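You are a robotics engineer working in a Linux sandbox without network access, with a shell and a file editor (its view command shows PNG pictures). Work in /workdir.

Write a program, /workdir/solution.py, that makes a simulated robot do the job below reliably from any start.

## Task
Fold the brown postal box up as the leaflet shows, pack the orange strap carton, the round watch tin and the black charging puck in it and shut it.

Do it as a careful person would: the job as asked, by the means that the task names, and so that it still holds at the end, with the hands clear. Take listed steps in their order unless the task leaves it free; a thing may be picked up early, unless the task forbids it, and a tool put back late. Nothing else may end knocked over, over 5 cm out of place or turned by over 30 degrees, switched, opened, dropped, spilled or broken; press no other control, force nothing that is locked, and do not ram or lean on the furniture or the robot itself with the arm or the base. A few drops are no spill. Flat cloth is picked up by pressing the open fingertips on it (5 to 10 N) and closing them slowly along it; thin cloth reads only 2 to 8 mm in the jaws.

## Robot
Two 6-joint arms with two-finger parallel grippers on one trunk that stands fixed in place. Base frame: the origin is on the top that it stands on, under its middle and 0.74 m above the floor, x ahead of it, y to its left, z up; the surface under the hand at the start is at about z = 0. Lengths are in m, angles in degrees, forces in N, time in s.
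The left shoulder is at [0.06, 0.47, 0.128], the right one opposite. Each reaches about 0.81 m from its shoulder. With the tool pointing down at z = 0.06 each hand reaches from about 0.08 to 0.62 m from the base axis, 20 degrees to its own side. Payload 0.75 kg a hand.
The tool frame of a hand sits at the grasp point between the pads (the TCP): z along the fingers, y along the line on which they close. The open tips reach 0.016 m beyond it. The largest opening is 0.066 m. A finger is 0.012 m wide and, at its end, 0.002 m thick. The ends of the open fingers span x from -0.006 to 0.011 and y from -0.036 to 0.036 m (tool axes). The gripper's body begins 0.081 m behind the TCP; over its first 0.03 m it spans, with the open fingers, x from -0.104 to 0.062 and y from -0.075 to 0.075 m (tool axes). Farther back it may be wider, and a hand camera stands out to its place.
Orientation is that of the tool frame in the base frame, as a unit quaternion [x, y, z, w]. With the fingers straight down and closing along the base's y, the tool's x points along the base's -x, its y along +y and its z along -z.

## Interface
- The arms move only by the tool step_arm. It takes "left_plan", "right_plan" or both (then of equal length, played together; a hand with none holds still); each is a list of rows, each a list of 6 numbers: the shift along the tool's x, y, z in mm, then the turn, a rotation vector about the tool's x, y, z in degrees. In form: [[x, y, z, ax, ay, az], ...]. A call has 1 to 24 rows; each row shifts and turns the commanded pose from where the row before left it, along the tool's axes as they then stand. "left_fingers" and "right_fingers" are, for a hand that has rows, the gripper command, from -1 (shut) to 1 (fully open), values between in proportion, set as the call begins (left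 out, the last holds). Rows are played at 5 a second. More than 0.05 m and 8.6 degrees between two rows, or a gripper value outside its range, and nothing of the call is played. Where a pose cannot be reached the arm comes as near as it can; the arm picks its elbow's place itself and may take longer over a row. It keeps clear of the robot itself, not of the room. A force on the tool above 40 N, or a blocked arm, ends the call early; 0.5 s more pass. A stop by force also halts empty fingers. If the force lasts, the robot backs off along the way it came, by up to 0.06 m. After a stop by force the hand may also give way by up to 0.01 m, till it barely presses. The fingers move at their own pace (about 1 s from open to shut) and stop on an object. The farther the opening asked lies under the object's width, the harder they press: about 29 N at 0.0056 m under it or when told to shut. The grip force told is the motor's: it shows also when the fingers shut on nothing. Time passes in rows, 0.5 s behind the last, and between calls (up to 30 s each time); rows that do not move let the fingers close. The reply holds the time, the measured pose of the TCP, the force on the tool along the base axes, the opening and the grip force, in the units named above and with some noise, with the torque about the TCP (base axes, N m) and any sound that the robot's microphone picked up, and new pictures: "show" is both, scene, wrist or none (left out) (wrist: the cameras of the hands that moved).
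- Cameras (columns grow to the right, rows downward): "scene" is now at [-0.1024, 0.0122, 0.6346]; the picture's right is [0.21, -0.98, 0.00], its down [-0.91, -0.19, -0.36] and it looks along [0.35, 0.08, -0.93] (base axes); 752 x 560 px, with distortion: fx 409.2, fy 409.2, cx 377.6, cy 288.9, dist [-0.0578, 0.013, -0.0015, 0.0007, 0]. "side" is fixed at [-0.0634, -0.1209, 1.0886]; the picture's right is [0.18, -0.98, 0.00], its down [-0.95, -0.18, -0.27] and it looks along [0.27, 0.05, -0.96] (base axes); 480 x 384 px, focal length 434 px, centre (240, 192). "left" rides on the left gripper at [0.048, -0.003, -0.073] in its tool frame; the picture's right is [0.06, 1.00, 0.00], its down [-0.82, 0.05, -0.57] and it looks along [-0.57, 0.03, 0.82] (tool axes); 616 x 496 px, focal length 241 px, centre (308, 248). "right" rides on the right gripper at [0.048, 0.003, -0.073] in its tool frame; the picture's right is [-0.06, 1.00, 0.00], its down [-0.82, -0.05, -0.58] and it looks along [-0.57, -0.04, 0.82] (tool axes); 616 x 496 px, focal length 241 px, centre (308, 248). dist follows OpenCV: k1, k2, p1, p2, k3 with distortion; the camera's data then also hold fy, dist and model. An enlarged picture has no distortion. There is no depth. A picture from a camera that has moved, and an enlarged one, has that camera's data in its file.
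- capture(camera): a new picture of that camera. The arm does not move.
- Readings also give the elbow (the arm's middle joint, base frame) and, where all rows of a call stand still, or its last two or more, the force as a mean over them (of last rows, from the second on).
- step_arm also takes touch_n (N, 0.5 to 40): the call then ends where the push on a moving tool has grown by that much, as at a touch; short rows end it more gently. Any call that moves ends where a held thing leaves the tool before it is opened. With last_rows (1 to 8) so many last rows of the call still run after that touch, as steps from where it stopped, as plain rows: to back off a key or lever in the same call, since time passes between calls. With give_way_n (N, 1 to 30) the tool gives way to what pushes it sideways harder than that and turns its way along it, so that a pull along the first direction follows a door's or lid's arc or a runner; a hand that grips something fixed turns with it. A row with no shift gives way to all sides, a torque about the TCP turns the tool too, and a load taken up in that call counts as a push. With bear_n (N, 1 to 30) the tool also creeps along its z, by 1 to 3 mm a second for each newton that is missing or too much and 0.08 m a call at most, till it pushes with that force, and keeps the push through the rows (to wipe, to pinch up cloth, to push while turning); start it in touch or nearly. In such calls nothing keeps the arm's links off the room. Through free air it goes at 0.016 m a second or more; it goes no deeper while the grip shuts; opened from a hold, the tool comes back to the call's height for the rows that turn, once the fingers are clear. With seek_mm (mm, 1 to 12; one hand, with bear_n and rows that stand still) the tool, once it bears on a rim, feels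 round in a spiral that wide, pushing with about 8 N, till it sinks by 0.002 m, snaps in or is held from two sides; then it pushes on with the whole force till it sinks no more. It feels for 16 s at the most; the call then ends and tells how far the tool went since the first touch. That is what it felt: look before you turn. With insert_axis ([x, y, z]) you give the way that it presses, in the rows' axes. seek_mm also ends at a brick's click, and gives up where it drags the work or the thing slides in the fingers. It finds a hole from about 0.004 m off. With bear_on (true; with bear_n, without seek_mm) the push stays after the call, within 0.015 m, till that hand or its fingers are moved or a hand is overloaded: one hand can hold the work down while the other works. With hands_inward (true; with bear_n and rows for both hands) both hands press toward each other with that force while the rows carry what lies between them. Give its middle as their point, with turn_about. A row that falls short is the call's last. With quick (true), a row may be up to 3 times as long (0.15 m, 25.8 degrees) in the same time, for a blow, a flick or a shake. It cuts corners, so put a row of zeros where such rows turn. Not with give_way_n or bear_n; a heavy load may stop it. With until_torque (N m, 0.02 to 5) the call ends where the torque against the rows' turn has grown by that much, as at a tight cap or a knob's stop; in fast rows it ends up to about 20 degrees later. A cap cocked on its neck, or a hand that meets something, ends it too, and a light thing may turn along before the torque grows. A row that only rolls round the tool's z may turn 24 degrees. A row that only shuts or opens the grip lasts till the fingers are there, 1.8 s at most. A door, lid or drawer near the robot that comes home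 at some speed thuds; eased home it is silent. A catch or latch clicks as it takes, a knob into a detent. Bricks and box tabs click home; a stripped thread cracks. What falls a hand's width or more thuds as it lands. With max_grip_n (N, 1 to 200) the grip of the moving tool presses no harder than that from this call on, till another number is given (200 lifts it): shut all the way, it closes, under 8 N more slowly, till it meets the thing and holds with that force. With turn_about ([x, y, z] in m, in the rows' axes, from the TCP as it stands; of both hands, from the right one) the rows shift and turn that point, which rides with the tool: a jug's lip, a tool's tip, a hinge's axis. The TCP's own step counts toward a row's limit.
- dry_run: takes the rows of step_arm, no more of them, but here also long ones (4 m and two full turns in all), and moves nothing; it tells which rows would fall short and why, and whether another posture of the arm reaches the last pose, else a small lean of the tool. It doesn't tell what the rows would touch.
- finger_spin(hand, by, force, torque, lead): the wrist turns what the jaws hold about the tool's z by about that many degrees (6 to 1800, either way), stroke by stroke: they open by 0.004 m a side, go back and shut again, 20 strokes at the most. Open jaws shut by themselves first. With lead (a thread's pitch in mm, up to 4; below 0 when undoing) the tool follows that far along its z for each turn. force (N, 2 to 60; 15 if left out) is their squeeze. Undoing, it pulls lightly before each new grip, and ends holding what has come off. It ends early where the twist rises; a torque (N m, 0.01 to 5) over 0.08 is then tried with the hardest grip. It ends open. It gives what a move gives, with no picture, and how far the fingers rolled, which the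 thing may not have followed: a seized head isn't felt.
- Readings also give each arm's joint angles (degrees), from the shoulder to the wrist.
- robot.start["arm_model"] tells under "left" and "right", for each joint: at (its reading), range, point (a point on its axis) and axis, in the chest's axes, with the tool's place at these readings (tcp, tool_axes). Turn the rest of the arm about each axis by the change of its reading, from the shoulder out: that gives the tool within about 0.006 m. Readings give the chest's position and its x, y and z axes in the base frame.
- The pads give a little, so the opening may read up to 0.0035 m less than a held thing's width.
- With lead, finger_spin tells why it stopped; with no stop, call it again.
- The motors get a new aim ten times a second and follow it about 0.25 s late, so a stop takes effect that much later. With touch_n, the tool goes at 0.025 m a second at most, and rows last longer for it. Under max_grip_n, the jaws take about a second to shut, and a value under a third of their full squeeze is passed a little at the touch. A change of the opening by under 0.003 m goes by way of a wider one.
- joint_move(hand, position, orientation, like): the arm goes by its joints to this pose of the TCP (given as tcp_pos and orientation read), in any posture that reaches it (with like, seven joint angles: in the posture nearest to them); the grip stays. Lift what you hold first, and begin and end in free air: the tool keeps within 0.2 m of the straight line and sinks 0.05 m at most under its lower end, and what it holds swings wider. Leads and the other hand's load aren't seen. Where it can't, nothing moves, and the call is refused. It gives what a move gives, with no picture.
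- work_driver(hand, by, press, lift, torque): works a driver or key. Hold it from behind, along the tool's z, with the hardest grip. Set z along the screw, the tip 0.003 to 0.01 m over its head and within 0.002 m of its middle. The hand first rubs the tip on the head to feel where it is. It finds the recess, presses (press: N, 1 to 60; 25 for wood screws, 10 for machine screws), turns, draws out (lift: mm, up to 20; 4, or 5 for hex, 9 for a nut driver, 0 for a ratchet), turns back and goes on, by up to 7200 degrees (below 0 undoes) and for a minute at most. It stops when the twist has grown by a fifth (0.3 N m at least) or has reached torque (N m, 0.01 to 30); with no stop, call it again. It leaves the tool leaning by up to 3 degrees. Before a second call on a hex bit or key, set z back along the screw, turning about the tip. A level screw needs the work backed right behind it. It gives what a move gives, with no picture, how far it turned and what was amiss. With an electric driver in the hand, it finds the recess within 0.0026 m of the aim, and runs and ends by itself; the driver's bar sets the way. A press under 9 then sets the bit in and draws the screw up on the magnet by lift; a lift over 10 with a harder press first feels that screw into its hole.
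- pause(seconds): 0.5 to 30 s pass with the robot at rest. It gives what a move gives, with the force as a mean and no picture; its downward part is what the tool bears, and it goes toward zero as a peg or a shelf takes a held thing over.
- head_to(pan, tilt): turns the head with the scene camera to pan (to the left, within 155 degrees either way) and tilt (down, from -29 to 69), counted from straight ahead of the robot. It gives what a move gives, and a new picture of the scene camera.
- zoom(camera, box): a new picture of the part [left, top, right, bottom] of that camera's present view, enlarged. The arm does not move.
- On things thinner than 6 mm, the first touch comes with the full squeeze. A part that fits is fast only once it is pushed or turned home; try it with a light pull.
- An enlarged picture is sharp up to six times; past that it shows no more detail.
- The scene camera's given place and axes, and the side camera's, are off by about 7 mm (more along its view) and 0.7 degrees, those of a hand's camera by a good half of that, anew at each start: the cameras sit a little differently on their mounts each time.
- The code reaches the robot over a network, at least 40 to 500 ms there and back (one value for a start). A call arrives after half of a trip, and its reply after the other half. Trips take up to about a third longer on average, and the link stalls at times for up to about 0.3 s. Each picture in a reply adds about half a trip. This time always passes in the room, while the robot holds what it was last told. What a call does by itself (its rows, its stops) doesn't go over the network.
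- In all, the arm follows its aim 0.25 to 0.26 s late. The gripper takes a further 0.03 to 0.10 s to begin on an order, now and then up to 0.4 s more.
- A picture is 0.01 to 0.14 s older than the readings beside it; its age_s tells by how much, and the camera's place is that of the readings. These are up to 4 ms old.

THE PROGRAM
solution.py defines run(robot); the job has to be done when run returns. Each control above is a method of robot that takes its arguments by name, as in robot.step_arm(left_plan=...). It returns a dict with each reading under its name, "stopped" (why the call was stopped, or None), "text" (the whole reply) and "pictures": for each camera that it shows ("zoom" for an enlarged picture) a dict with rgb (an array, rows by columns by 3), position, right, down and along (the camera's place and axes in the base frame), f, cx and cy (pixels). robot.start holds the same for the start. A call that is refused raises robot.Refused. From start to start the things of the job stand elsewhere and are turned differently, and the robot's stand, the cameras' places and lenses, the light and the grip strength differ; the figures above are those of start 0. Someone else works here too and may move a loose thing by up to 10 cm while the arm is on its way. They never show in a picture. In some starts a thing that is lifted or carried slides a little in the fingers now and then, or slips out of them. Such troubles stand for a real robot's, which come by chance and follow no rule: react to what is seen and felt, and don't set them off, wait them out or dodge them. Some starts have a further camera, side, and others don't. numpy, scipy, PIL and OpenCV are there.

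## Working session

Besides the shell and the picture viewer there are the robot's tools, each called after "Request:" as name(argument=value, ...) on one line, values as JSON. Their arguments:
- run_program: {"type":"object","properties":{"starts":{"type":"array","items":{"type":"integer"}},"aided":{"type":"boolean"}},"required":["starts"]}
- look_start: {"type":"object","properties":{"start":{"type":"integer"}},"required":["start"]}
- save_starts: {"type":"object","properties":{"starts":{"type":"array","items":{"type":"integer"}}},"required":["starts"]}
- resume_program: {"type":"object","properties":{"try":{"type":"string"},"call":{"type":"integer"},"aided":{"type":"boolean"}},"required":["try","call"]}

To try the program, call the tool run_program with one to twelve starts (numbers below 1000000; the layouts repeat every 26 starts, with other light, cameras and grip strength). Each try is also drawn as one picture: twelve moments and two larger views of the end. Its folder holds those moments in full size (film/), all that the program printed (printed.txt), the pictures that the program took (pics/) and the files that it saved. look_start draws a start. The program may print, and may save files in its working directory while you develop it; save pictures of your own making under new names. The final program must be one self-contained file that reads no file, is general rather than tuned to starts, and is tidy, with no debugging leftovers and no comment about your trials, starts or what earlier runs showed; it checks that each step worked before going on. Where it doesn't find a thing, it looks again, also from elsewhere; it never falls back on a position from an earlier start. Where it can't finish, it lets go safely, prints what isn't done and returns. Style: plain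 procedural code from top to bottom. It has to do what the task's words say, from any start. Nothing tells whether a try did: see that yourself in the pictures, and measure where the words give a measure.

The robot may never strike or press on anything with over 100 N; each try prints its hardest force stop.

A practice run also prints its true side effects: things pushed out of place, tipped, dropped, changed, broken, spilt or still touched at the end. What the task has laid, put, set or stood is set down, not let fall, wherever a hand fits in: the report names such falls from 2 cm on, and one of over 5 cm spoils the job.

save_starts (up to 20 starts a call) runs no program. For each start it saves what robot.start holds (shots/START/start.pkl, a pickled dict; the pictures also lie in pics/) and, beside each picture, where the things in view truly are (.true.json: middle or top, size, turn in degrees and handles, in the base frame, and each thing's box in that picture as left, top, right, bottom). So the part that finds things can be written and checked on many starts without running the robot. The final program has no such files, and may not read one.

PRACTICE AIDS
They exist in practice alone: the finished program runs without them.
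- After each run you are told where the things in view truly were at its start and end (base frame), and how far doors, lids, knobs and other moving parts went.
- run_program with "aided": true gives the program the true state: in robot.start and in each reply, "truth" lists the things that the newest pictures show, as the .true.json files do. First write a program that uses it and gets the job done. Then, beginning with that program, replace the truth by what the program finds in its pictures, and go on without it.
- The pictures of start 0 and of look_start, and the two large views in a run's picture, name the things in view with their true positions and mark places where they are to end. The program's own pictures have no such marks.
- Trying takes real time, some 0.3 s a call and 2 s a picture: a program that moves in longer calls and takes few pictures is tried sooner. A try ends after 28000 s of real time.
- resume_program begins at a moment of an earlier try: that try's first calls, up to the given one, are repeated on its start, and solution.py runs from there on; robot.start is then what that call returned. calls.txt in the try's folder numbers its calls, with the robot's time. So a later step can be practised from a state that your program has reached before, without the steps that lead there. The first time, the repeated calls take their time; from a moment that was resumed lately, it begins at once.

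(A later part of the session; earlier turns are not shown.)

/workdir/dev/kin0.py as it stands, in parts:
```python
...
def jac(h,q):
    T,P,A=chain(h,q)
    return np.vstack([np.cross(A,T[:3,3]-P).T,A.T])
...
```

```bash
cd /workdir; cat > dev/base.py <<'EOF'
import numpy as np, pickle, time, cv2
from types import SimpleNamespace
from scipy.spatial.transform import Rotation
np.set_printoptions(precision=1, suppress=True, linewidth=170)
HANDS=('left','right')
X,Y,Z=np.eye(3)
def unit(v):
    v=np.asarray(v,float); return v/np.linalg.norm(v)
def rot(axis,deg): return Rotation.from_rotvec(unit(axis)*np.radians(deg)).as_matrix()
def pose(p,R=np.eye(3)):
    T=np.eye(4); T[:3,:3]=R; T[:3,3]=p; return T
def inv(T): return pose(-T[:3,:3].T@T[:3,3],T[:3,:3].T)
def apply(T,p): return np.asarray(p,float)@T[:3,:3].T+T[:3,3]
def rotvec(R): return np.degrees(Rotation.from_matrix(R).as_rotvec())
def from_rotvec(v): return Rotation.from_rotvec(np.radians(v)).as_matrix()
def read_pose(r,h): return pose(np.array(r[h+'_tcp_pos'])*1000,Rotation.from_quat(r[h+'_orientation']).as_matrix())
SHOULDER={'left':np.array([60,470,128.]),'right':np.array([60,-470,128.])}
UP,OFF,FORE,HAND=300,59.55,300,199.7
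def Ry(a): c,s=np.cos(np.radians(a)),np.sin(np.radians(a)); return np.array([[c,0,s],[0,1,0],[-s,0,c]])
def Rz(a): c,s=np.cos(np.radians(a)),np.sin(np.radians(a)); return np.array([[c,-s,0],[s,c,0],[0,0,1]])
def Rx(a): c,s=np.cos(np.radians(a)),np.sin(np.radians(a)); return np.array([[1,0,0],[0,c,-s],[0,s,c]])
def chain(h,q):
    p0=SHOULDER[h]; R1=Rz(q[0]); R2=R1@Ry(q[1]); p2=p0+R2@[OFF,0,UP]; R3=R2@Ry(q[2]); p3=p2+R3@[0,0,FORE]
    R4=R3@Rz(q[3]); R5=R4@Ry(q[4]); R6=R5@Rz(q[5])
    return pose(p3+R6[:,2]*HAND,R6),np.array([p0,p0,p2,p3,p3,p3]),np.array([R1[:,2],R1[:,1],R1[:,1],R3[:,2],R4[:,1],R5[:,2]])
def fk(h,q): return chain(h,q)[0]
def qraw(r,h):
    a=np.array(r[h+'_joint angles']); s=-1 if h=='left' else 1
    return np.array([s*a[0],a[1],a[3],s*a[4],a[5],s*a[6]])
def ik(h,T,near=None):
    w=T[:3,3]-T[:3,2]*HAND-SHOULDER[h]; q0=np.arctan2(w[1],w[0]); r=np.hypot(w[0],w[1]); d=np.hypot(r,w[2]); L=np.hypot(UP,OFF); b=np.arctan2(OFF,UP)
    e=np.arccos(np.clip((d*d-L*L-FORE**2)/(2*L*FORE),-1,1)); a=np.arctan2(r,w[2])-np.arctan2(FORE*np.sin(e),L+FORE*np.cos(e))
    q1,q2=a-b,e+b
    M=(Rz(np.degrees(q0))@Ry(np.degrees(q1+q2))).T@T[:3,:3]
    best=None
    for s in (1,-1):
        q=np.degrees([q0,q1,q2,np.arctan2(s*M[1,2],s*M[0,2]),s*np.arccos(np.clip(M[2,2],-1,1)),np.arctan2(s*M[2,1],-s*M[2,0])])
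        c=abs(q[3]) if near is None else np.abs(q-near).sum()
        if best is None or c<best[0]: best=(c,q)
    return best[1]
def qread(r,h): return ik(h,read_pose(r,h),qraw(r,h))
def tool_R(az,tilt,roll=0): return Rz(az)@Ry(180-tilt)@Rz(roll)
EOF
cat > dev/move0.py <<'EOF'
W=SimpleNamespace(log=[],pics=[])
FRIC=np.array([.32,.40,.44,.2,.15,.3])
STIFF=np.array([100,330,280,30,100,20.])
def init(robot):
    W.robot=robot; W.r=robot.start; W.arm={}
def park(h,T):
    r=W.robot.joint_move(hand=h,position=(T[:3,3]/1000).tolist(),orientation=Rotation.from_matrix(T[:3,:3]).as_quat().tolist())
    W.r=r; q=qread(r,h)
    W.arm[h]=SimpleNamespace(cmd=T,q=q,dir=np.zeros(6),bias=np.array([0,-.3,-.3,0,0,0]),T=fk(h,q),F=np.zeros(3),pt=np.zeros(3))
    print('park',h,np.round(ik(h,T,q)-q,2),r['stopped'])
def blend(A,B,t,pt=np.zeros(3)):
    R=A[:3,:3]@from_rotvec(t*rotvec(A[:3,:3].T@B[:3,:3]))
    return pose(apply(A,pt)*(1-t)+apply(B,pt)*t-R@pt,R)
def row(A,B): return [float(v) for v in (*(A[:3,:3].T@(B[:3,3]-A[:3,3])),*rotvec(A[:3,:3].T@B[:3,:3]))]
def step(h,T,F,pt):
    a=W.arm[h]; q=ik(h,T,a.q)
    a.dir=np.clip(a.dir+(q-a.q)/0.1,-1,1); a.q=q; a.T=T; a.F=F
    _,P,A=chain(h,q)
    tau=np.cross(A,apply(T,pt)-P)@F/1000
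    C=fk(h,q+a.bias+FRIC*a.dir+np.degrees(tau/STIFF))
    rw=row(a.cmd,C); a.cmd=C
    return rw
def at(p,R,pt=(0,0,16),F=(0,0,0)):
    """box-frame waypoint: tool point pt at p"""
    pt=np.array(pt,float)
    return (W.B@pose(np.array(p,float)-R@pt,R),W.B[:3,:3]@np.array(F,float),pt)
def go(speed=20,turn=6,tag='',learn=False,grip={},still=0,quiet=False,**paths):
    n=max(len(p) for p in paths.values()); rows={h:[] for h in paths}
    for i in range(n):
        seg={h:(W.arm[h].T,W.arm[h].F,*p[min(i,len(p)-1)]) for h,p in paths.items()}
        m=max(int(np.ceil(max(np.linalg.norm(apply(A,pt)-apply(B,pt))/speed,np.linalg.norm(rotvec(A[:3,:3].T@B[:3,:3]))/turn,np.linalg.norm(F-F0)/3,0.5))) for A,F0,B,F,pt in seg.values())
        for k in range(1,m+1):
            for h,(A,F0,B,F,pt) in seg.items():
                rows[h].append(step(h,blend(A,B,k/m,pt),F0+(F-F0)*k/m,pt))
    for h in rows: rows[h]+=[[0.]*6]*still
    N=len(next(iter(rows.values())))
    for i in range(0,N,24):
        r=W.robot.step_arm(**{h+'_plan':p[i:i+24] for h,p in rows.items()},**{h+'_fingers':g for h,g in grip.items()})
        if r['stopped']: print('STOP',r['stopped']); break
    W.r=r
    for h,p in paths.items():
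        a=W.arm[h]; q=qread(r,h); pt=p[-1][2]
        if learn: a.bias=a.bias+0.5*(a.q-q)*(abs(a.dir)>.99)
        M=inv(W.B)@read_pose(r,h); D=inv(W.B)@a.T
        W.log.append(dict(h=h,tag=tag,q=q,qd=a.q,qc=ik(h,a.cmd,q),dir=a.dir,F=r[h+'_wrist_force']))
        if not quiet: print(tag,h[0],r['time'],'want',apply(D,pt),'err',apply(M,pt)-apply(D,pt),rotvec(M[:3,:3]@D[:3,:3].T),'F',W.B[:3,:3].T@r[h+'_wrist_force'],r[h+'_width'],r.get('sound',''))
    return r
SHORT={'left side':'L','right side':'R','left front ear':'Lf','right front ear':'Rf','left back ear':'Lb','right back ear':'Rb','front wall':'F','wall top':'T','inner wall':'I','back wall':'B','lid':'lid','lid flap':'flap','left lid wing':'Lw','right lid wing':'Rw'}
def truth(r,setB=False):
    t={x['name']:x for x in r['truth']}; b=t.get('brown postal box')
    s=''
    if b:
        B=pose([b['centre'][0]*1000,b['centre'][1]*1000,0],Rz(b['yaw']))
        if setB: W.B=B
        s='box %s yaw %s tilt %s '%(b['centre'],b['yaw'],b['tilt'])
    return s+' '.join('%s=%s'%(v,t['brown postal box '+k]['now']) for k,v in SHORT.items() if 'brown postal box '+k in t)
def project(p,P):
    d=np.asarray(P)-p['position']*1000; z=d@p['along']
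    return np.stack([p['cx']+p['f']*(d@p['right'])/z,p['cy']+p['f']*(d@p['down'])/z],-1)
def peek(tag='',c=(0,0,20),w=130,setB=False):
    u,v=project(W.scene,apply(W.B,c)); w=w*W.scene['f']/400
    z=W.robot.zoom(camera='scene',box=[int(u-w),int(v-w*.75),int(u+w),int(v+w*.75)])
    print('   #',tag,truth(z,setB) if 'truth' in z else '')
    im=z['pictures']['zoom']['rgb'][:,:,::-1].copy(); cv2.putText(im,tag,(10,30),0,1,(0,0,255),2)
    W.pics.append(im)
    return z
def sheet(name='sheet.jpg',cols=3,w=600):
    a=[cv2.resize(x,(w,w*3//4),interpolation=cv2.INTER_AREA) for x in W.pics]
    while len(a)%cols: a.append(a[0]*0)
    if a: cv2.imwrite(name,np.vstack([np.hstack(a[i:i+cols]) for i in range(0,len(a),cols)]))
EOF
cat dev/base.py dev/move0.py > solution.py; cat >> solution.py <<'EOF'
def run(robot):
    try: main(robot)
    finally:
        sheet(); pickle.dump(W.log,open('log.pkl','wb'))
def main(robot):
    init(robot)
    park('left',pose([220,280,220],tool_R(-60,0))); park('right',pose([220,-330,220],tool_R(50,0)))
    print(robot.dry_run(left_plan=[[0,0,0,0,0,0]])['text'])
    r=robot.head_to(pan=-10,tilt=68); W.scene=r['pictures']['scene']; print(truth(r,True))
    H=tool_R(-90,35)
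    go(right=[at([0,50,100],H),at([0,45,30],H)],learn=True,grip={'right':0.5})
    for z in (15,8,3): go(right=[at([0,45,z],H)],speed=5)
    go(right=[at([0,45,3],H,F=(0,0,-10))],speed=5,tag='hold')
    R=Ry(-15)@tool_R(90,25); pt=(0,33,16)
    go(left=[at([-120,-20,100],R,pt),at([-146,-20,30],R,pt)],learn=True)
    for z in (20,12,6,0): go(left=[at([-146,-20,z],R,pt)],speed=5)
    go(left=[at([-146,-20,0],R,pt,F=(0,0,-3))],speed=5)
    peek('down',c=(-80,0,20))
    for x in (-140,-136,-132,-128): go(left=[at([x,-20,0],R,pt,F=(0,0,-3))],speed=3)
    peek('push',c=(-80,0,20))
    go(left=[at([-126,-20,5],R,pt)],speed=2); peek('lift',c=(-80,0,20))
    go(left=[at([-120,-20,14],R,pt)],speed=2); peek('lift2',c=(-80,0,20))
    go(left=[at([-105,-20,28],R,pt),at([-88,-20,30],R,pt)],speed=4); peek('90',c=(-80,0,20))
    go(left=[at([-110,-20,30],R,pt)],speed=4); peek('back',c=(-80,0,20))
    go(left=[at([-70,-20,30],R,pt)],speed=4); peek('over',c=(-80,0,20))
    go(left=[at([-110,-20,30],R,pt)],speed=4); peek('back',c=(-80,0,20))
    robot.pause(seconds=20); peek('wait',c=(-80,0,20))
EOF
```

```text
(no output)
```

Request:
run_program(starts=[0], aided=true)

```text
start 0: the program ran to its end; ended at 61 s after 35 calls; force stops 0; side effects: post box is still touched; picture: runs/006_start0/film.png
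truly, at the start (base frame, m): brown postal box middle [0.195, -0.045, 0.002], turned 164.0 degrees; orange strap carton middle [0.11, 0.253, 0.013], turned 111.0 degrees; brown postal box inside top [0.195, -0.047, 0.003], turned 164.0 degrees; round watch tin middle [0.038, 0.229, 0.014], turned 108.0 degrees; black charging puck middle [0.179, 0.275, 0.013], turned 108.0 degrees; brown postal box left lid wing middle [0.239, -0.254, 0.002], turned to 0.0 degrees (shut 90.0, open 0.0); goods tray middle [0.11, 0.253, 0.006], turned 108.0 degrees; brown postal box lid flap middle [0.12, -0.307, 0.002], turned to 0.0 degrees (shut 90.0, open 0.0); brown postal box left back ear middle [0.275, -0.167, 0.002], turned to 0.0 degrees (shut 90.0, open 0.0); brown postal box inner wall middle [0.236, 0.099, 0.002], turned to 0.0 degrees (shut 90.0, open 0.0); brown postal box lid middle [0.144, -0.224, 0.002], turned to 0.0 degrees (shut 90.0, open 0.0); brown postal box wall top middle [0.229, 0.073, 0.002], turned to -0.0 degrees (shut 90.0, open 0.0); brown postal box front wall middle [0.221, 0.047, 0.002], turned to -0.0 degrees (shut 90.0, open 0.0); brown postal box left front ear middle [0.328, 0.018, 0.002], turned to -0.0 degrees (shut 90.0, open 0.0); brown postal box right front ear middle [0.116, 0.079, 0.002], turned to -0.0 degrees (shut 90.0, open 0.0); postal box leaflet middle [0.464, -0.016, 0.133], turned -83.0 degrees
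truly, at the end (base frame, m): brown postal box middle [0.188, -0.038, 0.002], turned 169.0 degrees; orange strap carton middle [0.11, 0.253, 0.013], turned 111.0 degrees; brown postal box inside top [0.187, -0.04, 0.003], turned 169.0 degrees; round watch tin middle [0.038, 0.229, 0.014], turned 108.0 degrees; black charging puck middle [0.179, 0.275, 0.013], turned 108.0 degrees; brown postal box back wall middle [0.169, -0.132, 0.002], turned to 0.2 degrees (shut 90.0, open 0.0); brown postal box left side middle [0.296, -0.059, 0.002], turned to 0.4 degrees (shut 90.0, open 0.0); brown postal box left front ear middle [0.315, 0.037, 0.002], turned to -0.0 degrees (shut 90.0, open 0.0); brown postal box right back ear middle [0.061, -0.111, 0.002], turned to 0.1 degrees (shut 90.0, open 0.0); brown postal box left back ear middle [0.278, -0.153, 0.002], turned to 0.1 degrees (shut 90.0, open 0.0); brown postal box right side middle [0.079, -0.017, 0.002], turned to 0.1 degrees (shut 90.0, open 0.0); brown postal box front wall middle [0.206, 0.056, 0.002], turned to -0.0 degrees (shut 90.0, open 0.0); brown postal box lid middle [0.152, -0.221, 0.002], turned to -0.2 degrees (shut 90.0, open 0.0); brown postal box wall top middle [0.211, 0.083, 0.002], turned to 0.0 degrees (shut 90.0, open 0.0); brown postal box inner wall middle [0.216, 0.109, 0.002], turned to -0.0 degrees (shut 90.0, open 0.0); brown postal box right lid wing middle [0.053, -0.205, 0.002], turned to 0.0 degrees (shut 90.0, open 0.0)
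truly, parts that move: brown postal box left lid wing turns from 90 (shut) to 0 (open) degrees: 0 at the start, 0 to 0 on the way, -0 at the end; brown postal box lid flap turns from 90 (shut) to 0 (open) degrees: 0 at the start, 0 to 0 on the way, 0 at the end; brown postal box left back ear turns from 90 (shut) to 0 (open) degrees: 0 at the start, 0 to 0.1 on the way, 0.1 at the end; brown postal box inner wall turns from 90 (shut) to 0 (open) degrees: 0 at the start, 0 to 0 on the way, -0 at the end; brown postal box lid turns from 90 (shut) to 0 (open) degrees: 0 at the start, -0.2 to 0 on the way, -0.2 at the end; brown postal box wall top turns from 90 (shut) to 0 (open) degrees: -0 at the start, -0 to -0 on the way, 0 at the end; brown postal box front wall turns from 90 (shut) to 0 (open) degrees: -0 at the start, -0 to -0 on the way, -0 at the end; brown postal box left front ear turns from 90 (shut) to 0 (open) degrees: -0 at the start, -0 to -0 on the way, -0 at the end
 l 20.1 want [-146.  -20.   12.] err [1.3 2.6 1.2] [ 0.   0.1 -0.5] F [1.3 0.6 7.5] 0.0659 
 l 21.1 want [-146.  -20.    6.] err [2.7 4.2 1.9] [ 0.1  0.2 -0.6] F [0.7 1.3 8.2] 0.0659 
 l 22.1 want [-146.  -20.    0.] err [2.8 4.6 6.8] [ 0.1  0.3 -0.9] F [ 6.  -3.7 13.5] 0.0655 
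 l 22.9 want [-146.  -20.    0.] err [2.3 4.7 6.7] [ 0.4  0.4 -0.7] F [-1.9  1.6 16.1] 0.0648 
   # down box [0.197, -0.043, 0.002] yaw 164.0 tilt 0 L=0.1 R=0.1 Lf=-0.0 Lb=0.1 Rb=0.1 F=0.0 T=0.0 B=0.1 lid=-0.1 Rw=0.0
 l 24.0 want [-140.  -20.    0.] err [-3.3  4.6  7. ] [ 0.6  0.8 -0.3] F [-10.5   6.9   8.8] 0.0659 
 l 25.0 want [-136.  -20.    0.] err [-7.2  4.5  7. ] [0.9 1.1 0.1] F [-14.   10.8   7.3] 0.0659 
 l 26.0 want [-132.  -20.    0.] err [-9.4  2.5  7. ] [1.  1.6 0.5] F [-14.5  10.2   7.8] 0.0659 
 l 27.0 want [-128.  -20.    0.] err [-10.7   0.4   6.8] [0.8 1.5 0.7] F [-14.    9.9   6.5] 0.0659 
   # push box [0.197, -0.043, 0.002] yaw 164.0 tilt 0 L=0.1 R=0.1 Lf=-0.0 Lb=0.1 Rb=0.1 F=0.0 T=0.0 I=0.0 B=0.1 lid=-0.1
 l 28.3 want [-126.  -20.    5.] err [-10.7  -1.2   1.7] [0.7 1.2 0.7] F [-11.2   7.1   1. ] 0.0659 
   # lift box [0.196, -0.042, 0.002] yaw 164.0 tilt 0 L=0.1 R=0.1 Lf=0.0 Lb=0.1 Rb=0.1 F=0.0 T=0.0 I=0.0 B=0.1 lid=-0.1
 l 30.2 want [-120.  -20.   14.] err [-11.   -6.6  -7.4] [-0.3  0.4  0.8] F [-16.6   9.2  -2.5] 0.0659 
   # lift2 box [0.192, -0.04, 0.002] yaw 166.0 tilt 0 L=0.1 R=0.1 Lf=0.0 Lb=0.1 Rb=0.1 F=-0.0 T=0.0 I=0.0 B=0.1 lid=-0.2
 l 33.2 want [-88. -20.  30.] err [  0.5  -1.3 -12.1] [-0.9 -0.9 -0.2] F [-10.    9.4  -2.4] 0.0659 
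   # 90 box [0.187, -0.038, 0.002] yaw 169.0 tilt 0 L=0.4 R=0.1 Lf=0.0 Lb=0.1 Rb=0.1 F=-0.0 T=0.0 I=0.0 B=0.2 lid=-0.2 Rw=0.0
 l 35.1 want [-110.  -20.   30.] err [ 0.5 -1.2 -4.6] [-0.7 -0.1 -0.2] F [11.2 -8.9  0.2] 0.0659 
   # back box [0.187, -0.038, 0.002] yaw 169.0 tilt 0 L=0.4 R=0.1 Lf=0.0 Lb=0.1 Rb=0.1 F=-0.0 T=0.0 I=0.0 B=0.2 lid=-0.2 Rw=0.0
 l 37.8 want [-70. -20.  30.] err [  2.4  -1.1 -11.2] [-1.1 -0.9  0. ] F [-10.    8.5  -2.2] 0.0659 
   # over box [0.187, -0.038, 0.002] yaw 169.0 tilt 0 L=0.4 R=0.1 Lf=0.0 Lb=0.1 Rb=0.1 F=-0.0 T=0.0 I=0.0 B=0.2 lid=-0.2 Rw=0.0
 l 40.5 want [-110.  -20.   30.] err [-0.6 -1.5 -5.3] [-0.6 -0.2  0.1] F [10.2 -8.1  1.3] 0.0659 
   # back box [0.187, -0.038, 0.002] yaw 169.0 tilt 0 L=0.4 R=0.1 Lf=0.0 Lb=0.1 Rb=0.1 F=-0.0 T=0.0 I=-0.0 B=0.2 lid=-0.2 Rw=0.0
   # wait box [0.188, -0.038, 0.002] yaw 169.0 tilt 0 L=0.4 R=0.1 Lf=-0.0 Lb=0.1 Rb=0.1 F=-0.0 T=0.0 I=-0.0 B=0.2 lid=-0.2 Rw=0.0
```

```bash
cd /workdir; head -14 runs/006_start0/printed.txt | cut -c1-400
```

```text
park left [-0.2 -0.9  0.  -0.  -0.1  0.7] None
park right [ 0.5 -0.7 -0.1 -0.1  0.1  0.1] None
every row is in reach
box [0.195, -0.045, 0.002] yaw 164.0 tilt 0 Rf=-0.0 Lb=0.0 F=-0.0 T=-0.0 I=0.0 B=-0.0 lid=0.0 flap=0.0 Lw=0.0 Rw=0.0
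 r 8.6 want [ 0. 45. 30.] err [ 1.9  3.3 -3.1] [ 0.8 -0.1  0.3] F [-0.5 -0.2  3.6] 0.05 
 r 9.8 want [ 0. 45. 15.] err [ 2.4  1.  -1.8] [ 0.4 -0.2  0.3] F [ 0.4 -0.5  3.6] 0.05 
 r 10.8 want [ 0. 45.  8.] err [ 2.2  0.7 -1.9] [ 0.4 -0.1  0.4] F [-1.1 -1.3  2.7] 0.05 
 r 11.5 want [ 0. 45.  3.] err [ 0.4 -1.4  2.2] [-0.3  0.3  0.3] F [-2.4  4.4  8. ] 0.0497 
hold r 12.9 want [ 0. 45.  3.] err [ 0.7 -1.9  2.2] [-0.5  0.2  0.2] F [-4.1  2.9 13. ] 0.0497 
 l 18.1 want [-146.  -20.   30.] err [ 1.6 -2.7 -6.9] [-0.5 -0.6  0.1] F [13.4 -9.4  0.2] 0.0659 
 l 19.1 want [-146.  -20.   20.] err [ 1.1  0.4 -1.2] [-0.1 -0.2 -0.2] F [ 3.5 -2.1  5.4] 0.0659 
 l 20.1 want [-146.  -20.   12.] err [1.3 2.6 1.2] [ 0.   0.1 -0.5] F [1.3 0.6 7.5] 0.0659 
 l 21.1 want [-146.  -20.    6.] err [2.7 4.2 1.9] [ 0.1  0.2 -0.6] F [0.7 1.3 8.2] 0.0659 
 l 22.1 want [-146.  -20.    0.] err [2.8 4.6 6.8] [ 0.1  0.3 -0.9] F [ 6.  -3.7 13.5] 0.0655 
```

View /workdir/runs/006_start0/sheet.jpg

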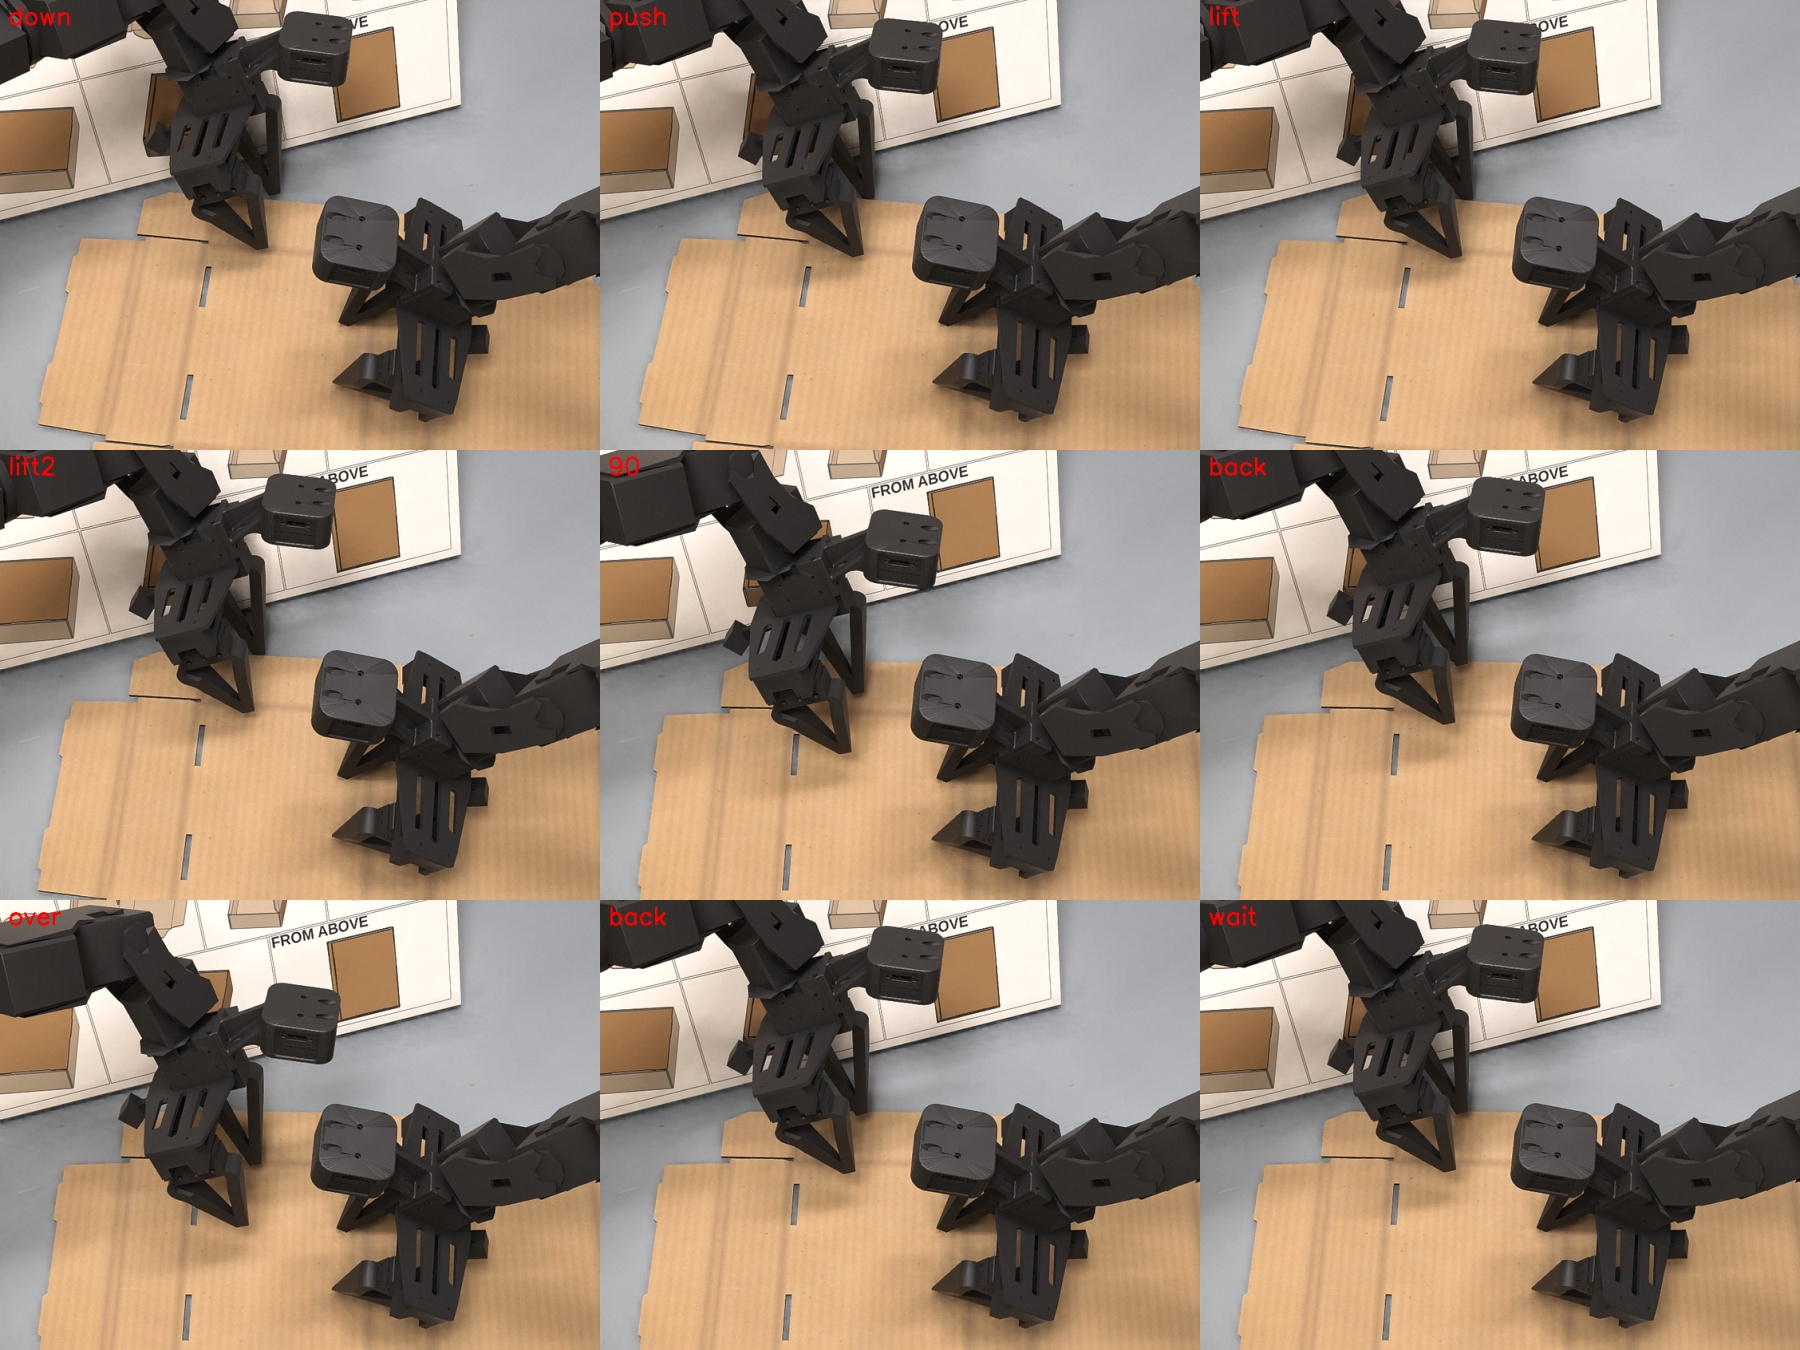

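```bash
cd /workdir; cat > dev/vis0.py <<'EOF'
from scipy.optimize import least_squares
from scipy.ndimage import map_coordinates, gaussian_filter
HALF=[(0,-172.3),(30.2,-172.3),(31.7,-175.3),(64,-175.3),(65.5,-172.3),(80.6,-172.3),(84,-126.5),(84,-119.7),(87.8,-119.7),None,
 (89.7,-127.9),(122.6,-127.9),(132.6,-108.2),(132.6,-68.3),None,(134.3,-68.3),(134.3,68.3),None,(132.5,68.3),(132.5,104.4),(122.5,124),(89.7,124),None,
 (88,128.3),(93,131.5),(100,138),(108,147.5),(115,158),(121.6,170.2),(121.6,230.1),(82,244.6),(82,252.6),(77,252.6),(65.1,291.6),(0,291.6),None,
 (29.3,-67.1),(29.3,-62.4),(66,-62.4),(66,-67.1),(29.3,-67.1)]
def outline(gap=4):
    P=[];N=[];I=[]
    for i,(a,b) in enumerate(zip(HALF,HALF[1:])):
        if a is None or b is None: continue
        a,b=np.array(a),np.array(b); L=np.linalg.norm(b-a)
        if L<7: continue
        n=int(max(1,(L-3)//gap)); d=(b-a)/L
        for t in (np.arange(n)+.5)/n:
            p=a+d*(1.5+t*(L-3))
            for s in (1,-1): P.append([s*p[0],p[1],3]); N.append([s*d[1],-d[0],0]); I.append(i)
    return np.array(P),np.array(N),np.array(I)
OP,ON,OI=outline()
def cam_pose(p):
    R=np.stack([p['right'],p['down'],p['along']],1); u,_,v=np.linalg.svd(R)
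    return pose(p['position']*1000,u@v)
def pix(p,Q):
    z=np.maximum(Q[...,2],1); x,y=Q[...,0]/z,Q[...,1]/z
    if 'dist' in p:
        k1,k2,p1,p2,k3=p['dist']; r=x*x+y*y; g=1+r*(k1+r*(k2+r*k3))
        x,y=x*g+2*p1*x*y+p2*(r+2*x*x),y*g+p1*(r+2*y*y)+2*p2*x*y
    return np.stack([p['cx']+p['f']*x,p['cy']+p['f']*y],-1)
def twist(x): return pose(x[:3],from_rotvec(x[3:6]))
def fit_flat(p,CB,ranges=(30,20,12,6,3,3),draw=None):
    """CB: box in camera"""
    rgb=p['rgb'].astype(float); warm=gaussian_filter(rgb[...,0]-rgb[...,2],0.6); lum=rgb.mean(2); H,Wd=lum.shape
    for rg in ranges:
        Q=apply(CB,OP); U=pix(p,Q); Tn=pix(p,apply(CB,OP+np.cross(Z,ON)*.5))-U; On=pix(p,apply(CB,OP+ON*.5))-U
        n=np.stack([Tn[:,1],-Tn[:,0]],1); n/=np.linalg.norm(n,axis=1)[:,None]+1e-9; n*=np.sign((n*On).sum(1))[:,None]
        ok=(Q[:,2]>30)&(U[:,0]>5)&(U[:,0]<Wd-5)&(U[:,1]>5)&(U[:,1]<H-5)
        s=np.arange(-rg-5,rg+5.1,.5); S=U[:,None]+n[:,None]*s[None,:,None]
        v=map_coordinates(warm,[S[...,1],S[...,0]],order=1,mode='nearest'); l=map_coordinates(lum,[S[...,1],S[...,0]],order=1,mode='nearest')
        card=np.percentile(v[ok],80); cl=np.median(l[ok][v[ok]>.8*card])
        g=(v[:,8:-12]-v[:,12:-8]); inside=v[:,4:-16]>.6*card; bright=l[:,20:]>.4*cl
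        sc=g*inside*bright*np.exp(-.5*(s[10:-10]/rg/1.2)**2)
        k=np.clip(sc.argmax(1),1,sc.shape[1]-2); i=np.arange(len(k))
        ok&=(sc[i,k]>.2*card)&(g[i,k]>=g[i,k-1])&(g[i,k]>=g[i,k+1])
        d=s[10:-10][k]+.5*.5*(g[i,k-1]-g[i,k+1])/np.minimum(g[i,k-1]-2*g[i,k]+g[i,k+1],-1e-6)
        M=(U+n*d[:,None])[ok]; nn=n[ok]; PP=OP[ok]
        f=lambda x: np.r_[((pix(p,apply(twist(x)@CB,PP))-M)*nn).sum(1),x[:3]*.02*rg/5,x[3:]*.05*rg/5]
        o=least_squares(f,np.zeros(6),loss='cauchy',f_scale=max(.4,rg/6)); CB=twist(o.x)@CB
    e=o.fun[:-6]
    if draw is not None:
        im=cv2.resize(p['rgb'][:,:,::-1],None,fx=2,fy=2)
        for u in pix(p,apply(CB,OP)): cv2.circle(im,(int(u[0]*2+1),int(u[1]*2+1)),1,(255,0,0),-1)
        for u in M: cv2.circle(im,(int(u[0]*2+1),int(u[1]*2+1)),1,(0,0,255),-1)
        draw.append(im)
    return CB,e,OI[ok],dict(M=M,n=nn,P=PP,cov=np.linalg.inv(o.jac.T@o.jac))
EOF
cat > dev/t.py <<'EOF'
exec(open('dev/base.py').read()); exec(open('dev/vis0.py').read())
d=pickle.load(open('runs/005_start0/id.pkl','rb')); B=d['B'].copy(); B[:3,3]*=1000
D=[]
for name,p,l in d['pics'][:30]:
    C=cam_pose(p); CB,e,I,info=fit_flat(p,inv(C)@B,draw=D)
    Ct=B@inv(CB)
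    if name in HANDS:
        T=read_pose(l['r'],name); Tt=Ct@inv(C)@T
        print(name,len(e),(abs(e)<1).sum(),np.median(abs(e)).round(2),'tip',apply(Tt,[0,0,16])-apply(T,[0,0,16]),'rot',rotvec(Ct[:3,:3]@C[:3,:3].T),'tool',rotvec(C[:3,:3].T@Ct[:3,:3]),np.sqrt(np.diag(info['cov']))[:3]*.4,ik(name,Tt,qraw(l['r'],name))-qread(l['r'],name))
    else: print(name,len(e),(abs(e)<1).sum(),np.median(abs(e)).round(2),Ct[:3,3]-C[:3,3],rotvec(Ct[:3,:3]@C[:3,:3].T))
cv2.imwrite('v/a.jpg',cv2.resize(np.vstack([np.hstack([D[4],D[6]]),np.hstack([D[8],D[10]])]),None,fx=.75,fy=.75,interpolation=cv2.INTER_AREA))
EOF
python3 dev/t.py
```

```text
scene 315 310 0.11 [ 1.7 -5.8  7.8] [-0.3 -0.7  0. ]
zoom 297 291 0.13 [ 2.5 -4.1  7.8] [-0.4 -0.7  0. ]
zoom 31 27 0.17 [-187.2  119.4 -105.7] [-10.5 -18.7  -2.9]
zoom 110 104 0.09 [ 2.  -3.   4.5] [-0.5 -0.9 -0.1]
left 179 174 0.11 tip [ 7.3  1.9 -8.2] rot [ 1.8  0.2 -0.4] tool [ 1.9 -0.3  0.1] [0.2 0.1 0.1] [ 0.9  1.8 -1.3  0.4  1.4  0.9]
left 168 166 0.09 tip [ 8.   2.1 -8.5] rot [ 1.8  0.1 -0.3] tool [ 1.8 -0.1  0.3] [0.2 0.1 0.1] [ 1.   1.7 -1.1  0.3  1.2  1.1]
right 150 148 0.09 tip [-1.2 -3.1  2. ] rot [1.  1.4 0.9] tool [0.3 1.9 0.6] [0.5 0.2 0.2] [-1.2 -0.9  0.7  2.5 -0.1 -3.2]
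right 144 142 0.1 tip [-1.1 -2.5  1.9] rot [1.  1.5 0.9] tool [0.2 2.  0.6] [0.5 0.3 0.3] [-1.3 -0.8  0.5  2.4 -0.  -3.1]
left 195 192 0.1 tip [ 8.5  1.5 -9.9] rot [ 1.9  0.  -0.2] tool [1.8 0.3 0.6] [0.3 0.2 0.1] [ 1.1  1.6 -1.  -0.1  1.3  1.3]
left 187 181 0.09 tip [ 7.2 -0.1 -9. ] rot [ 1.7  0.3 -0.4] tool [ 1.7 -0.1  0.3] [0.3 0.2 0.1] [ 1.1  1.8 -1.3 -0.7  1.4  1.8]
right 137 137 0.1 tip [ 1.  -1.6  2.8] rot [0.9 1.2 0.8] tool [0.2 1.5 0.7] [0.4 0.3 0.3] [-1.4 -0.6  0.4  3.4  0.3 -4.2]
right 127 127 0.07 tip [ 1.  -1.5  3.2] rot [1.  1.1 0.8] tool [0.1 1.5 0.7] [0.4 0.4 0.3] [-1.3 -0.6  0.5  3.5  0.2 -4.2]
left 174 172 0.09 tip [ 7.8 -1.2 -8.2] rot [ 1.7  0.3 -0.4] tool [ 1.6 -0.8 -0.1] [0.4 0.1 0.1] [ 1.1  1.9 -1.5 -1.   1.6  2.1]
left 148 146 0.09 tip [ 6.9 -2.1 -8.5] rot [ 1.6  0.4 -0.4] tool [ 1.5 -0.7 -0.2] [0.5 0.2 0.3] [ 1.   1.9 -1.7 -0.9  1.6  1.9]
right 130 130 0.09 tip [ 1.1 -3.2  2. ] rot [0.4 1.2 0.6] tool [0.8 1.  0.6] [0.4 0.3 0.2] [-1.2 -0.9  0.7  3.3 -0.3 -3.9]
right 118 118 0.1 tip [ 1.1 -2.9  1.8] rot [0.5 1.2 0.6] tool [0.7 1.1 0.7] [0.4 0.3 0.2] [-1.2 -0.8  0.7  3.3 -0.3 -4. ]
left 196 195 0.11 tip [10.9  3.1 -7.9] rot [ 1.7 -0.5  0.1] tool [1.6 0.5 0.6] [0.3 0.3 0.1] [ 1.2  1.2 -0.5  0.4  0.8  1. ]
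left 203 200 0.12 tip [11.5  2.9 -7.2] rot [ 1.6 -0.6  0.2] tool [1.5 0.6 0.6] [0.3 0.2 0.1] [ 1.3  1.2 -0.6  0.6  0.8  0.9]
right 154 154 0.1 tip [ 3.7 -4.6  0.9] rot [-0.2  1.2  0.3] tool [0.3 0.9 0.9] [0.5 0.4 0.4] [-1.8 -0.9  0.3  4.  -0.6 -4.9]
right 141 141 0.08 tip [ 3.4 -3.7  1. ] rot [-0.   1.3  0.6] tool [0.  1.2 0.8] [0.6 0.3 0.3] [-1.8 -0.7  0.2  3.9 -0.4 -4.8]
left 219 216 0.1 tip [10.8  2.1 -7.5] rot [ 1.8 -0.3  0.3] tool [1.8 0.2 0. ] [0.4 0.2 0.1] [ 1.2  1.4 -0.8  0.5  1.   0.8]
left 211 205 0.11 tip [10.7  0.6 -7.3] rot [ 1.7 -0.1  0.1] tool [ 1.7 -0.2 -0. ] [0.4 0.2 0.1] [ 1.3  1.6 -1.2 -0.   1.3  1.3]
right 180 178 0.09 tip [-1.4 -4.5  1.7] rot [0.7 1.7 1.1] tool [1.2 1.7 0.4] [0.5 0.3 0.1] [-1.3 -1.3  1.   2.6 -0.4 -3. ]
right 173 171 0.1 tip [-1.1 -3.8  2. ] rot [0.8 1.5 1.2] tool [1.1 1.7 0.4] [0.6 0.3 0.2] [-1.2 -1.1  0.8  2.6 -0.2 -3. ]
left 165 163 0.1 tip [11.4  5.3 -6.1] rot [ 1.8 -0.5  0.4] tool [1.5 1.  0.8] [0.3 0.2 0.2] [ 1.1  1.1 -0.5  0.9  1.   0.6]
left 165 164 0.13 tip [11.6  5.6 -5.6] rot [ 1.8 -0.6  0.4] tool [1.5 1.  0.8] [0.3 0.2 0.2] [ 1.1  1.1 -0.6  1.1  0.9  0.5]
right 150 149 0.08 tip [ 1.  -2.8  2.4] rot [0.3 1.6 0.9] tool [-0.5  1.7  0.7] [0.4 0.2 0.1] [-1.5 -0.7  0.2  3.   0.3 -4. ]
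right 161 159 0.1 tip [ 0.9 -2.8  2. ] rot [0.1 1.7 0.8] tool [-0.4  1.8  0.7] [0.5 0.2 0.1] [-1.5 -0.6  0.   2.8  0.2 -3.7]
left 171 169 0.11 tip [14.6  0.7 -3.8] rot [ 1.  -0.9  0.8] tool [1.  0.9 0.8] [0.4 0.2 0.1] [ 1.5  1.1 -0.9  0.6  0.5  0.7]
left 162 159 0.08 tip [15.9 -0.1 -2.8] rot [ 0.8 -1.2  0.8] tool [0.9 1.  0.9] [0.3 0.1 0.1] [ 1.6  1.1 -0.8  1.1  0.4  0.5]
```

View /workdir/v/a.jpg

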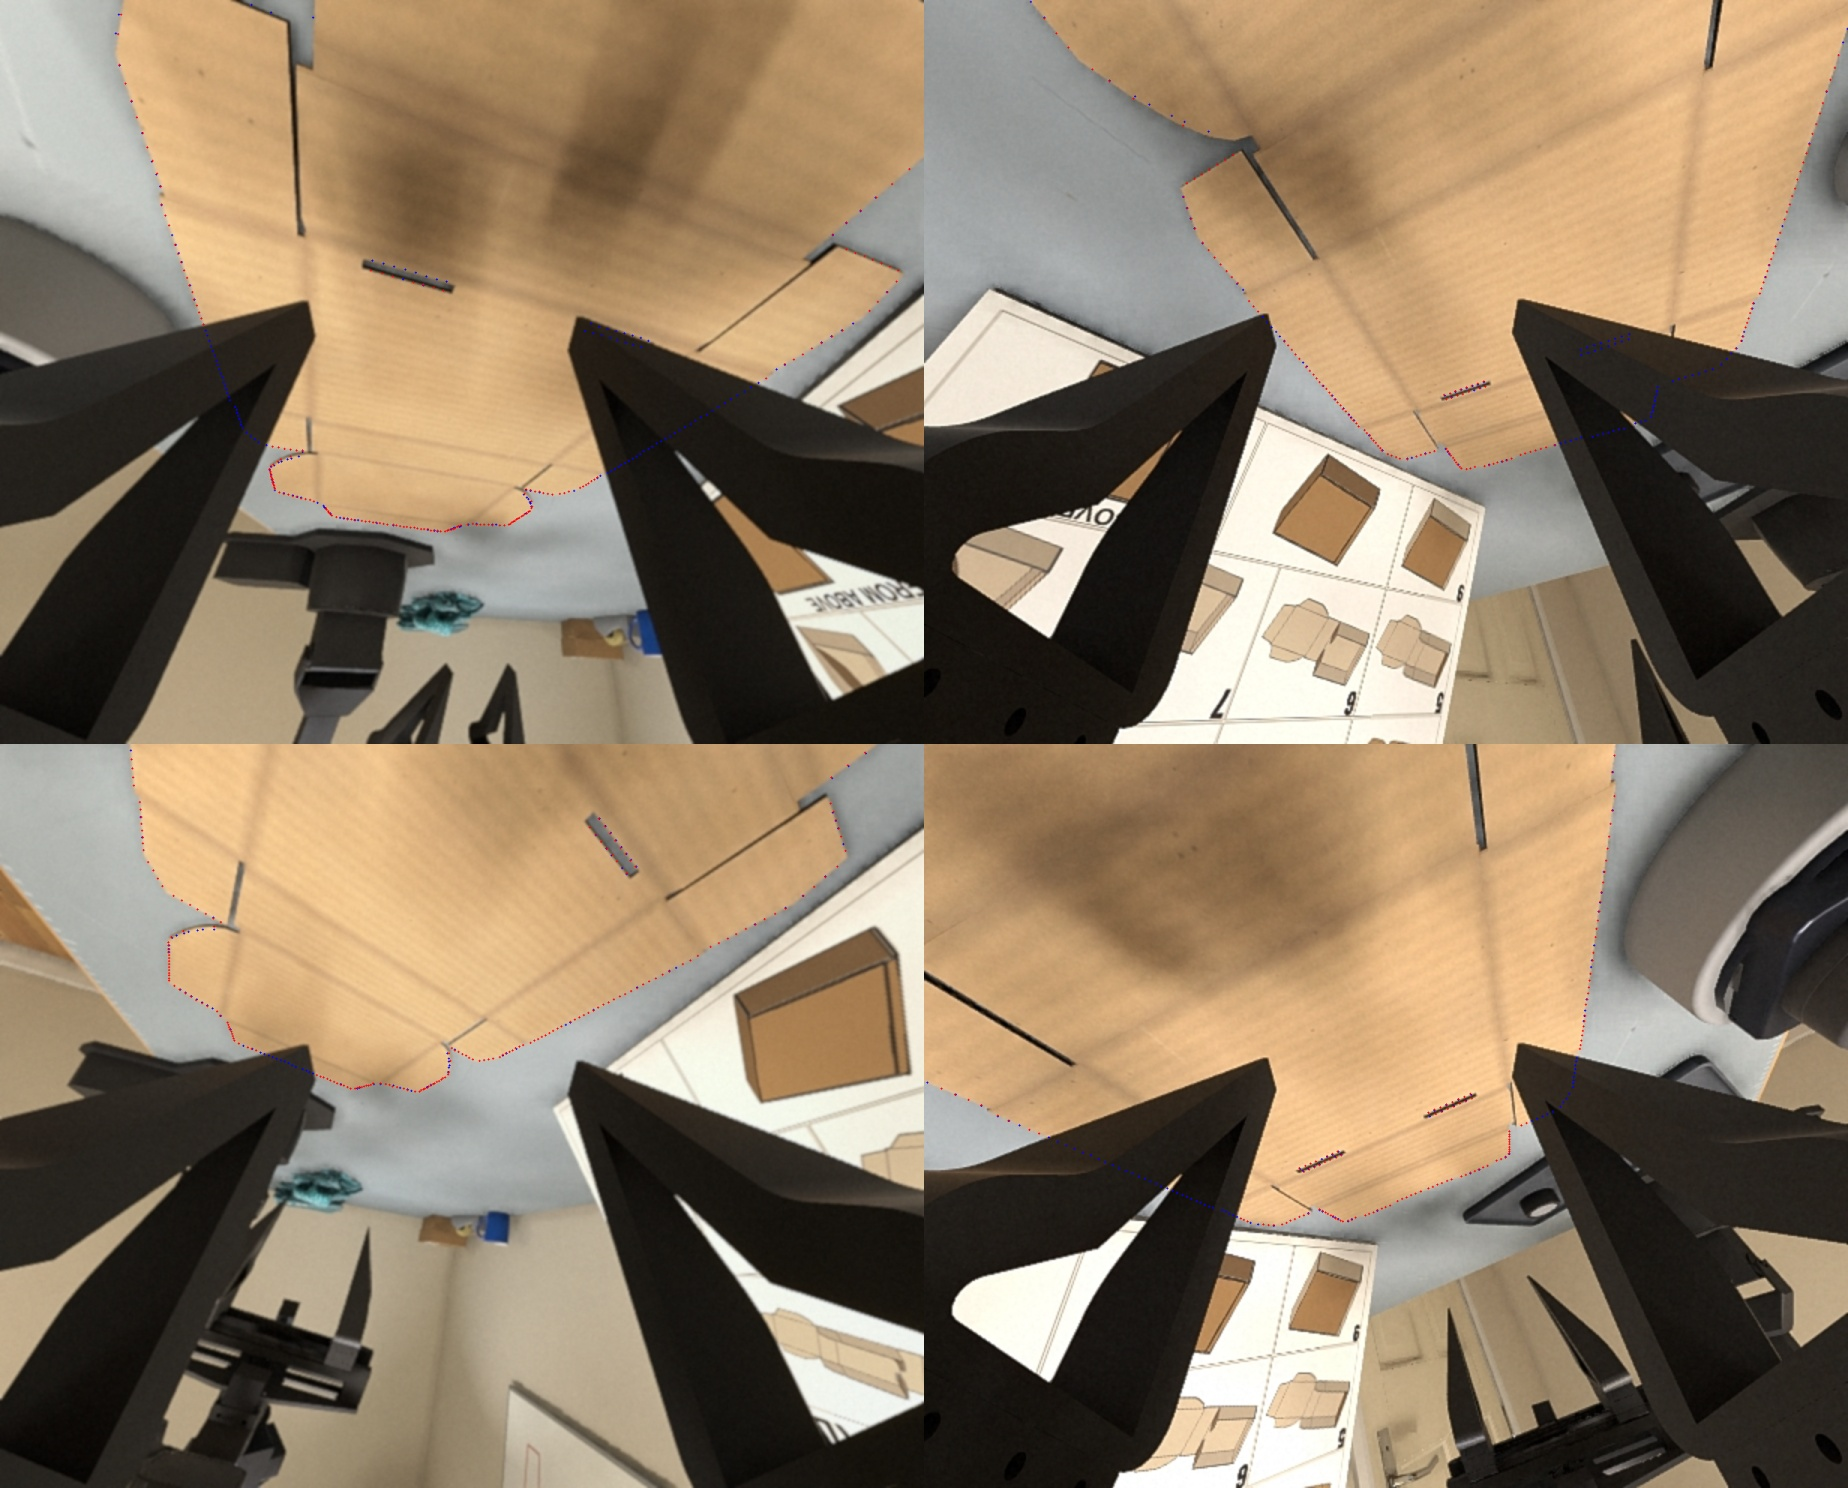

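```bash
cd /workdir; cat dev/base.py dev/move0.py > solution.py; cat >> solution.py <<'EOF'
HULL=np.array([[x,y,z] for x in (-35,35) for y in (-75,75) for z in (-111,-78)]+[[62,0,-73],[-104,21,-85],[-104,-21,-85],[0,36,16],[0,-36,16]])
def run(robot):
    init(robot); rng=np.random.default_rng(int(robot.start['left_tcp_pos'][0]*1e4))
    home={'left':pose([200,300,220],tool_R(-60,0)),'right':pose([200,-400,260],tool_R(50,0))}
    for h in HANDS: park(h,home[h])
    r=robot.head_to(pan=-10,tilt=68); W.scene=r['pictures']['scene']; truth(r,True); B=W.B; W.B=np.eye(4)
    pics=[('scene',W.scene,None)]
    for h in HANDS:
        s=1 if h=='left' else -1
        for g in (0.3,-0.4,1):
            r=robot.step_arm(**{h+'_plan':[[0]*6]*5,h+'_fingers':g},show='wrist'); pics.append(('f'+h,r['pictures'][h],dict(r={k:v for k,v in r.items() if k!='pictures'})))
        k=0
        while k<26:
            P=[rng.uniform(120,270),B[1,3]-30+s*rng.uniform(-20,130),rng.uniform(40,160)]
            T=pose(P,tool_R(-s*rng.uniform(40,140),rng.uniform(0,55),rng.uniform(-100,100)))
            H=apply(T,HULL); q=ik(h,T,W.arm[h].q)
            if H[:,2].min()<30 or (H[:,0]-.3*H[:,2]).max()>300 or H[:,0].min()<50 or not 15<q[4]<115 or abs(q[3])>80 or abs(q[5])>130 or q[2]<35: continue
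            if abs(q-W.arm[h].q).max()>100: continue
            k+=1
            up=lambda T:(pose([*T[:2,3],max(T[2,3],110)],T[:3,:3]),np.zeros(3),np.zeros(3))
            r=go(**{h:[up(W.arm[h].T),up(T),(T,np.zeros(3),np.zeros(3))]},quiet=True,speed=25,turn=6)
            p=robot.capture(camera=h)['pictures'][h]; pics.append((h,p,dict(W.log[-1],r={k:v for k,v in r.items() if k!='pictures'})))
            if k%2:
                T2=pose(T[:3,3]+rng.uniform(-10,10,3),T[:3,:3]@from_rotvec(rng.uniform(-3,3,3)))
                r=go(**{h:[(T2,np.zeros(3),np.zeros(3))]},quiet=True,speed=4,turn=2)
                p=robot.capture(camera=h)['pictures'][h]; pics.append((h,p,dict(W.log[-1],r={k:v for k,v in r.items() if k!='pictures'})))
        go(**{h:[up(W.arm[h].T),up(home[h])]},quiet=True)
    pickle.dump(dict(log=W.log,pics=pics,B=B,start=robot.start),open('id.pkl','wb'))
EOF
rm -f runs/005_start*/id.pkl.bak
```

```text
(no output)
```

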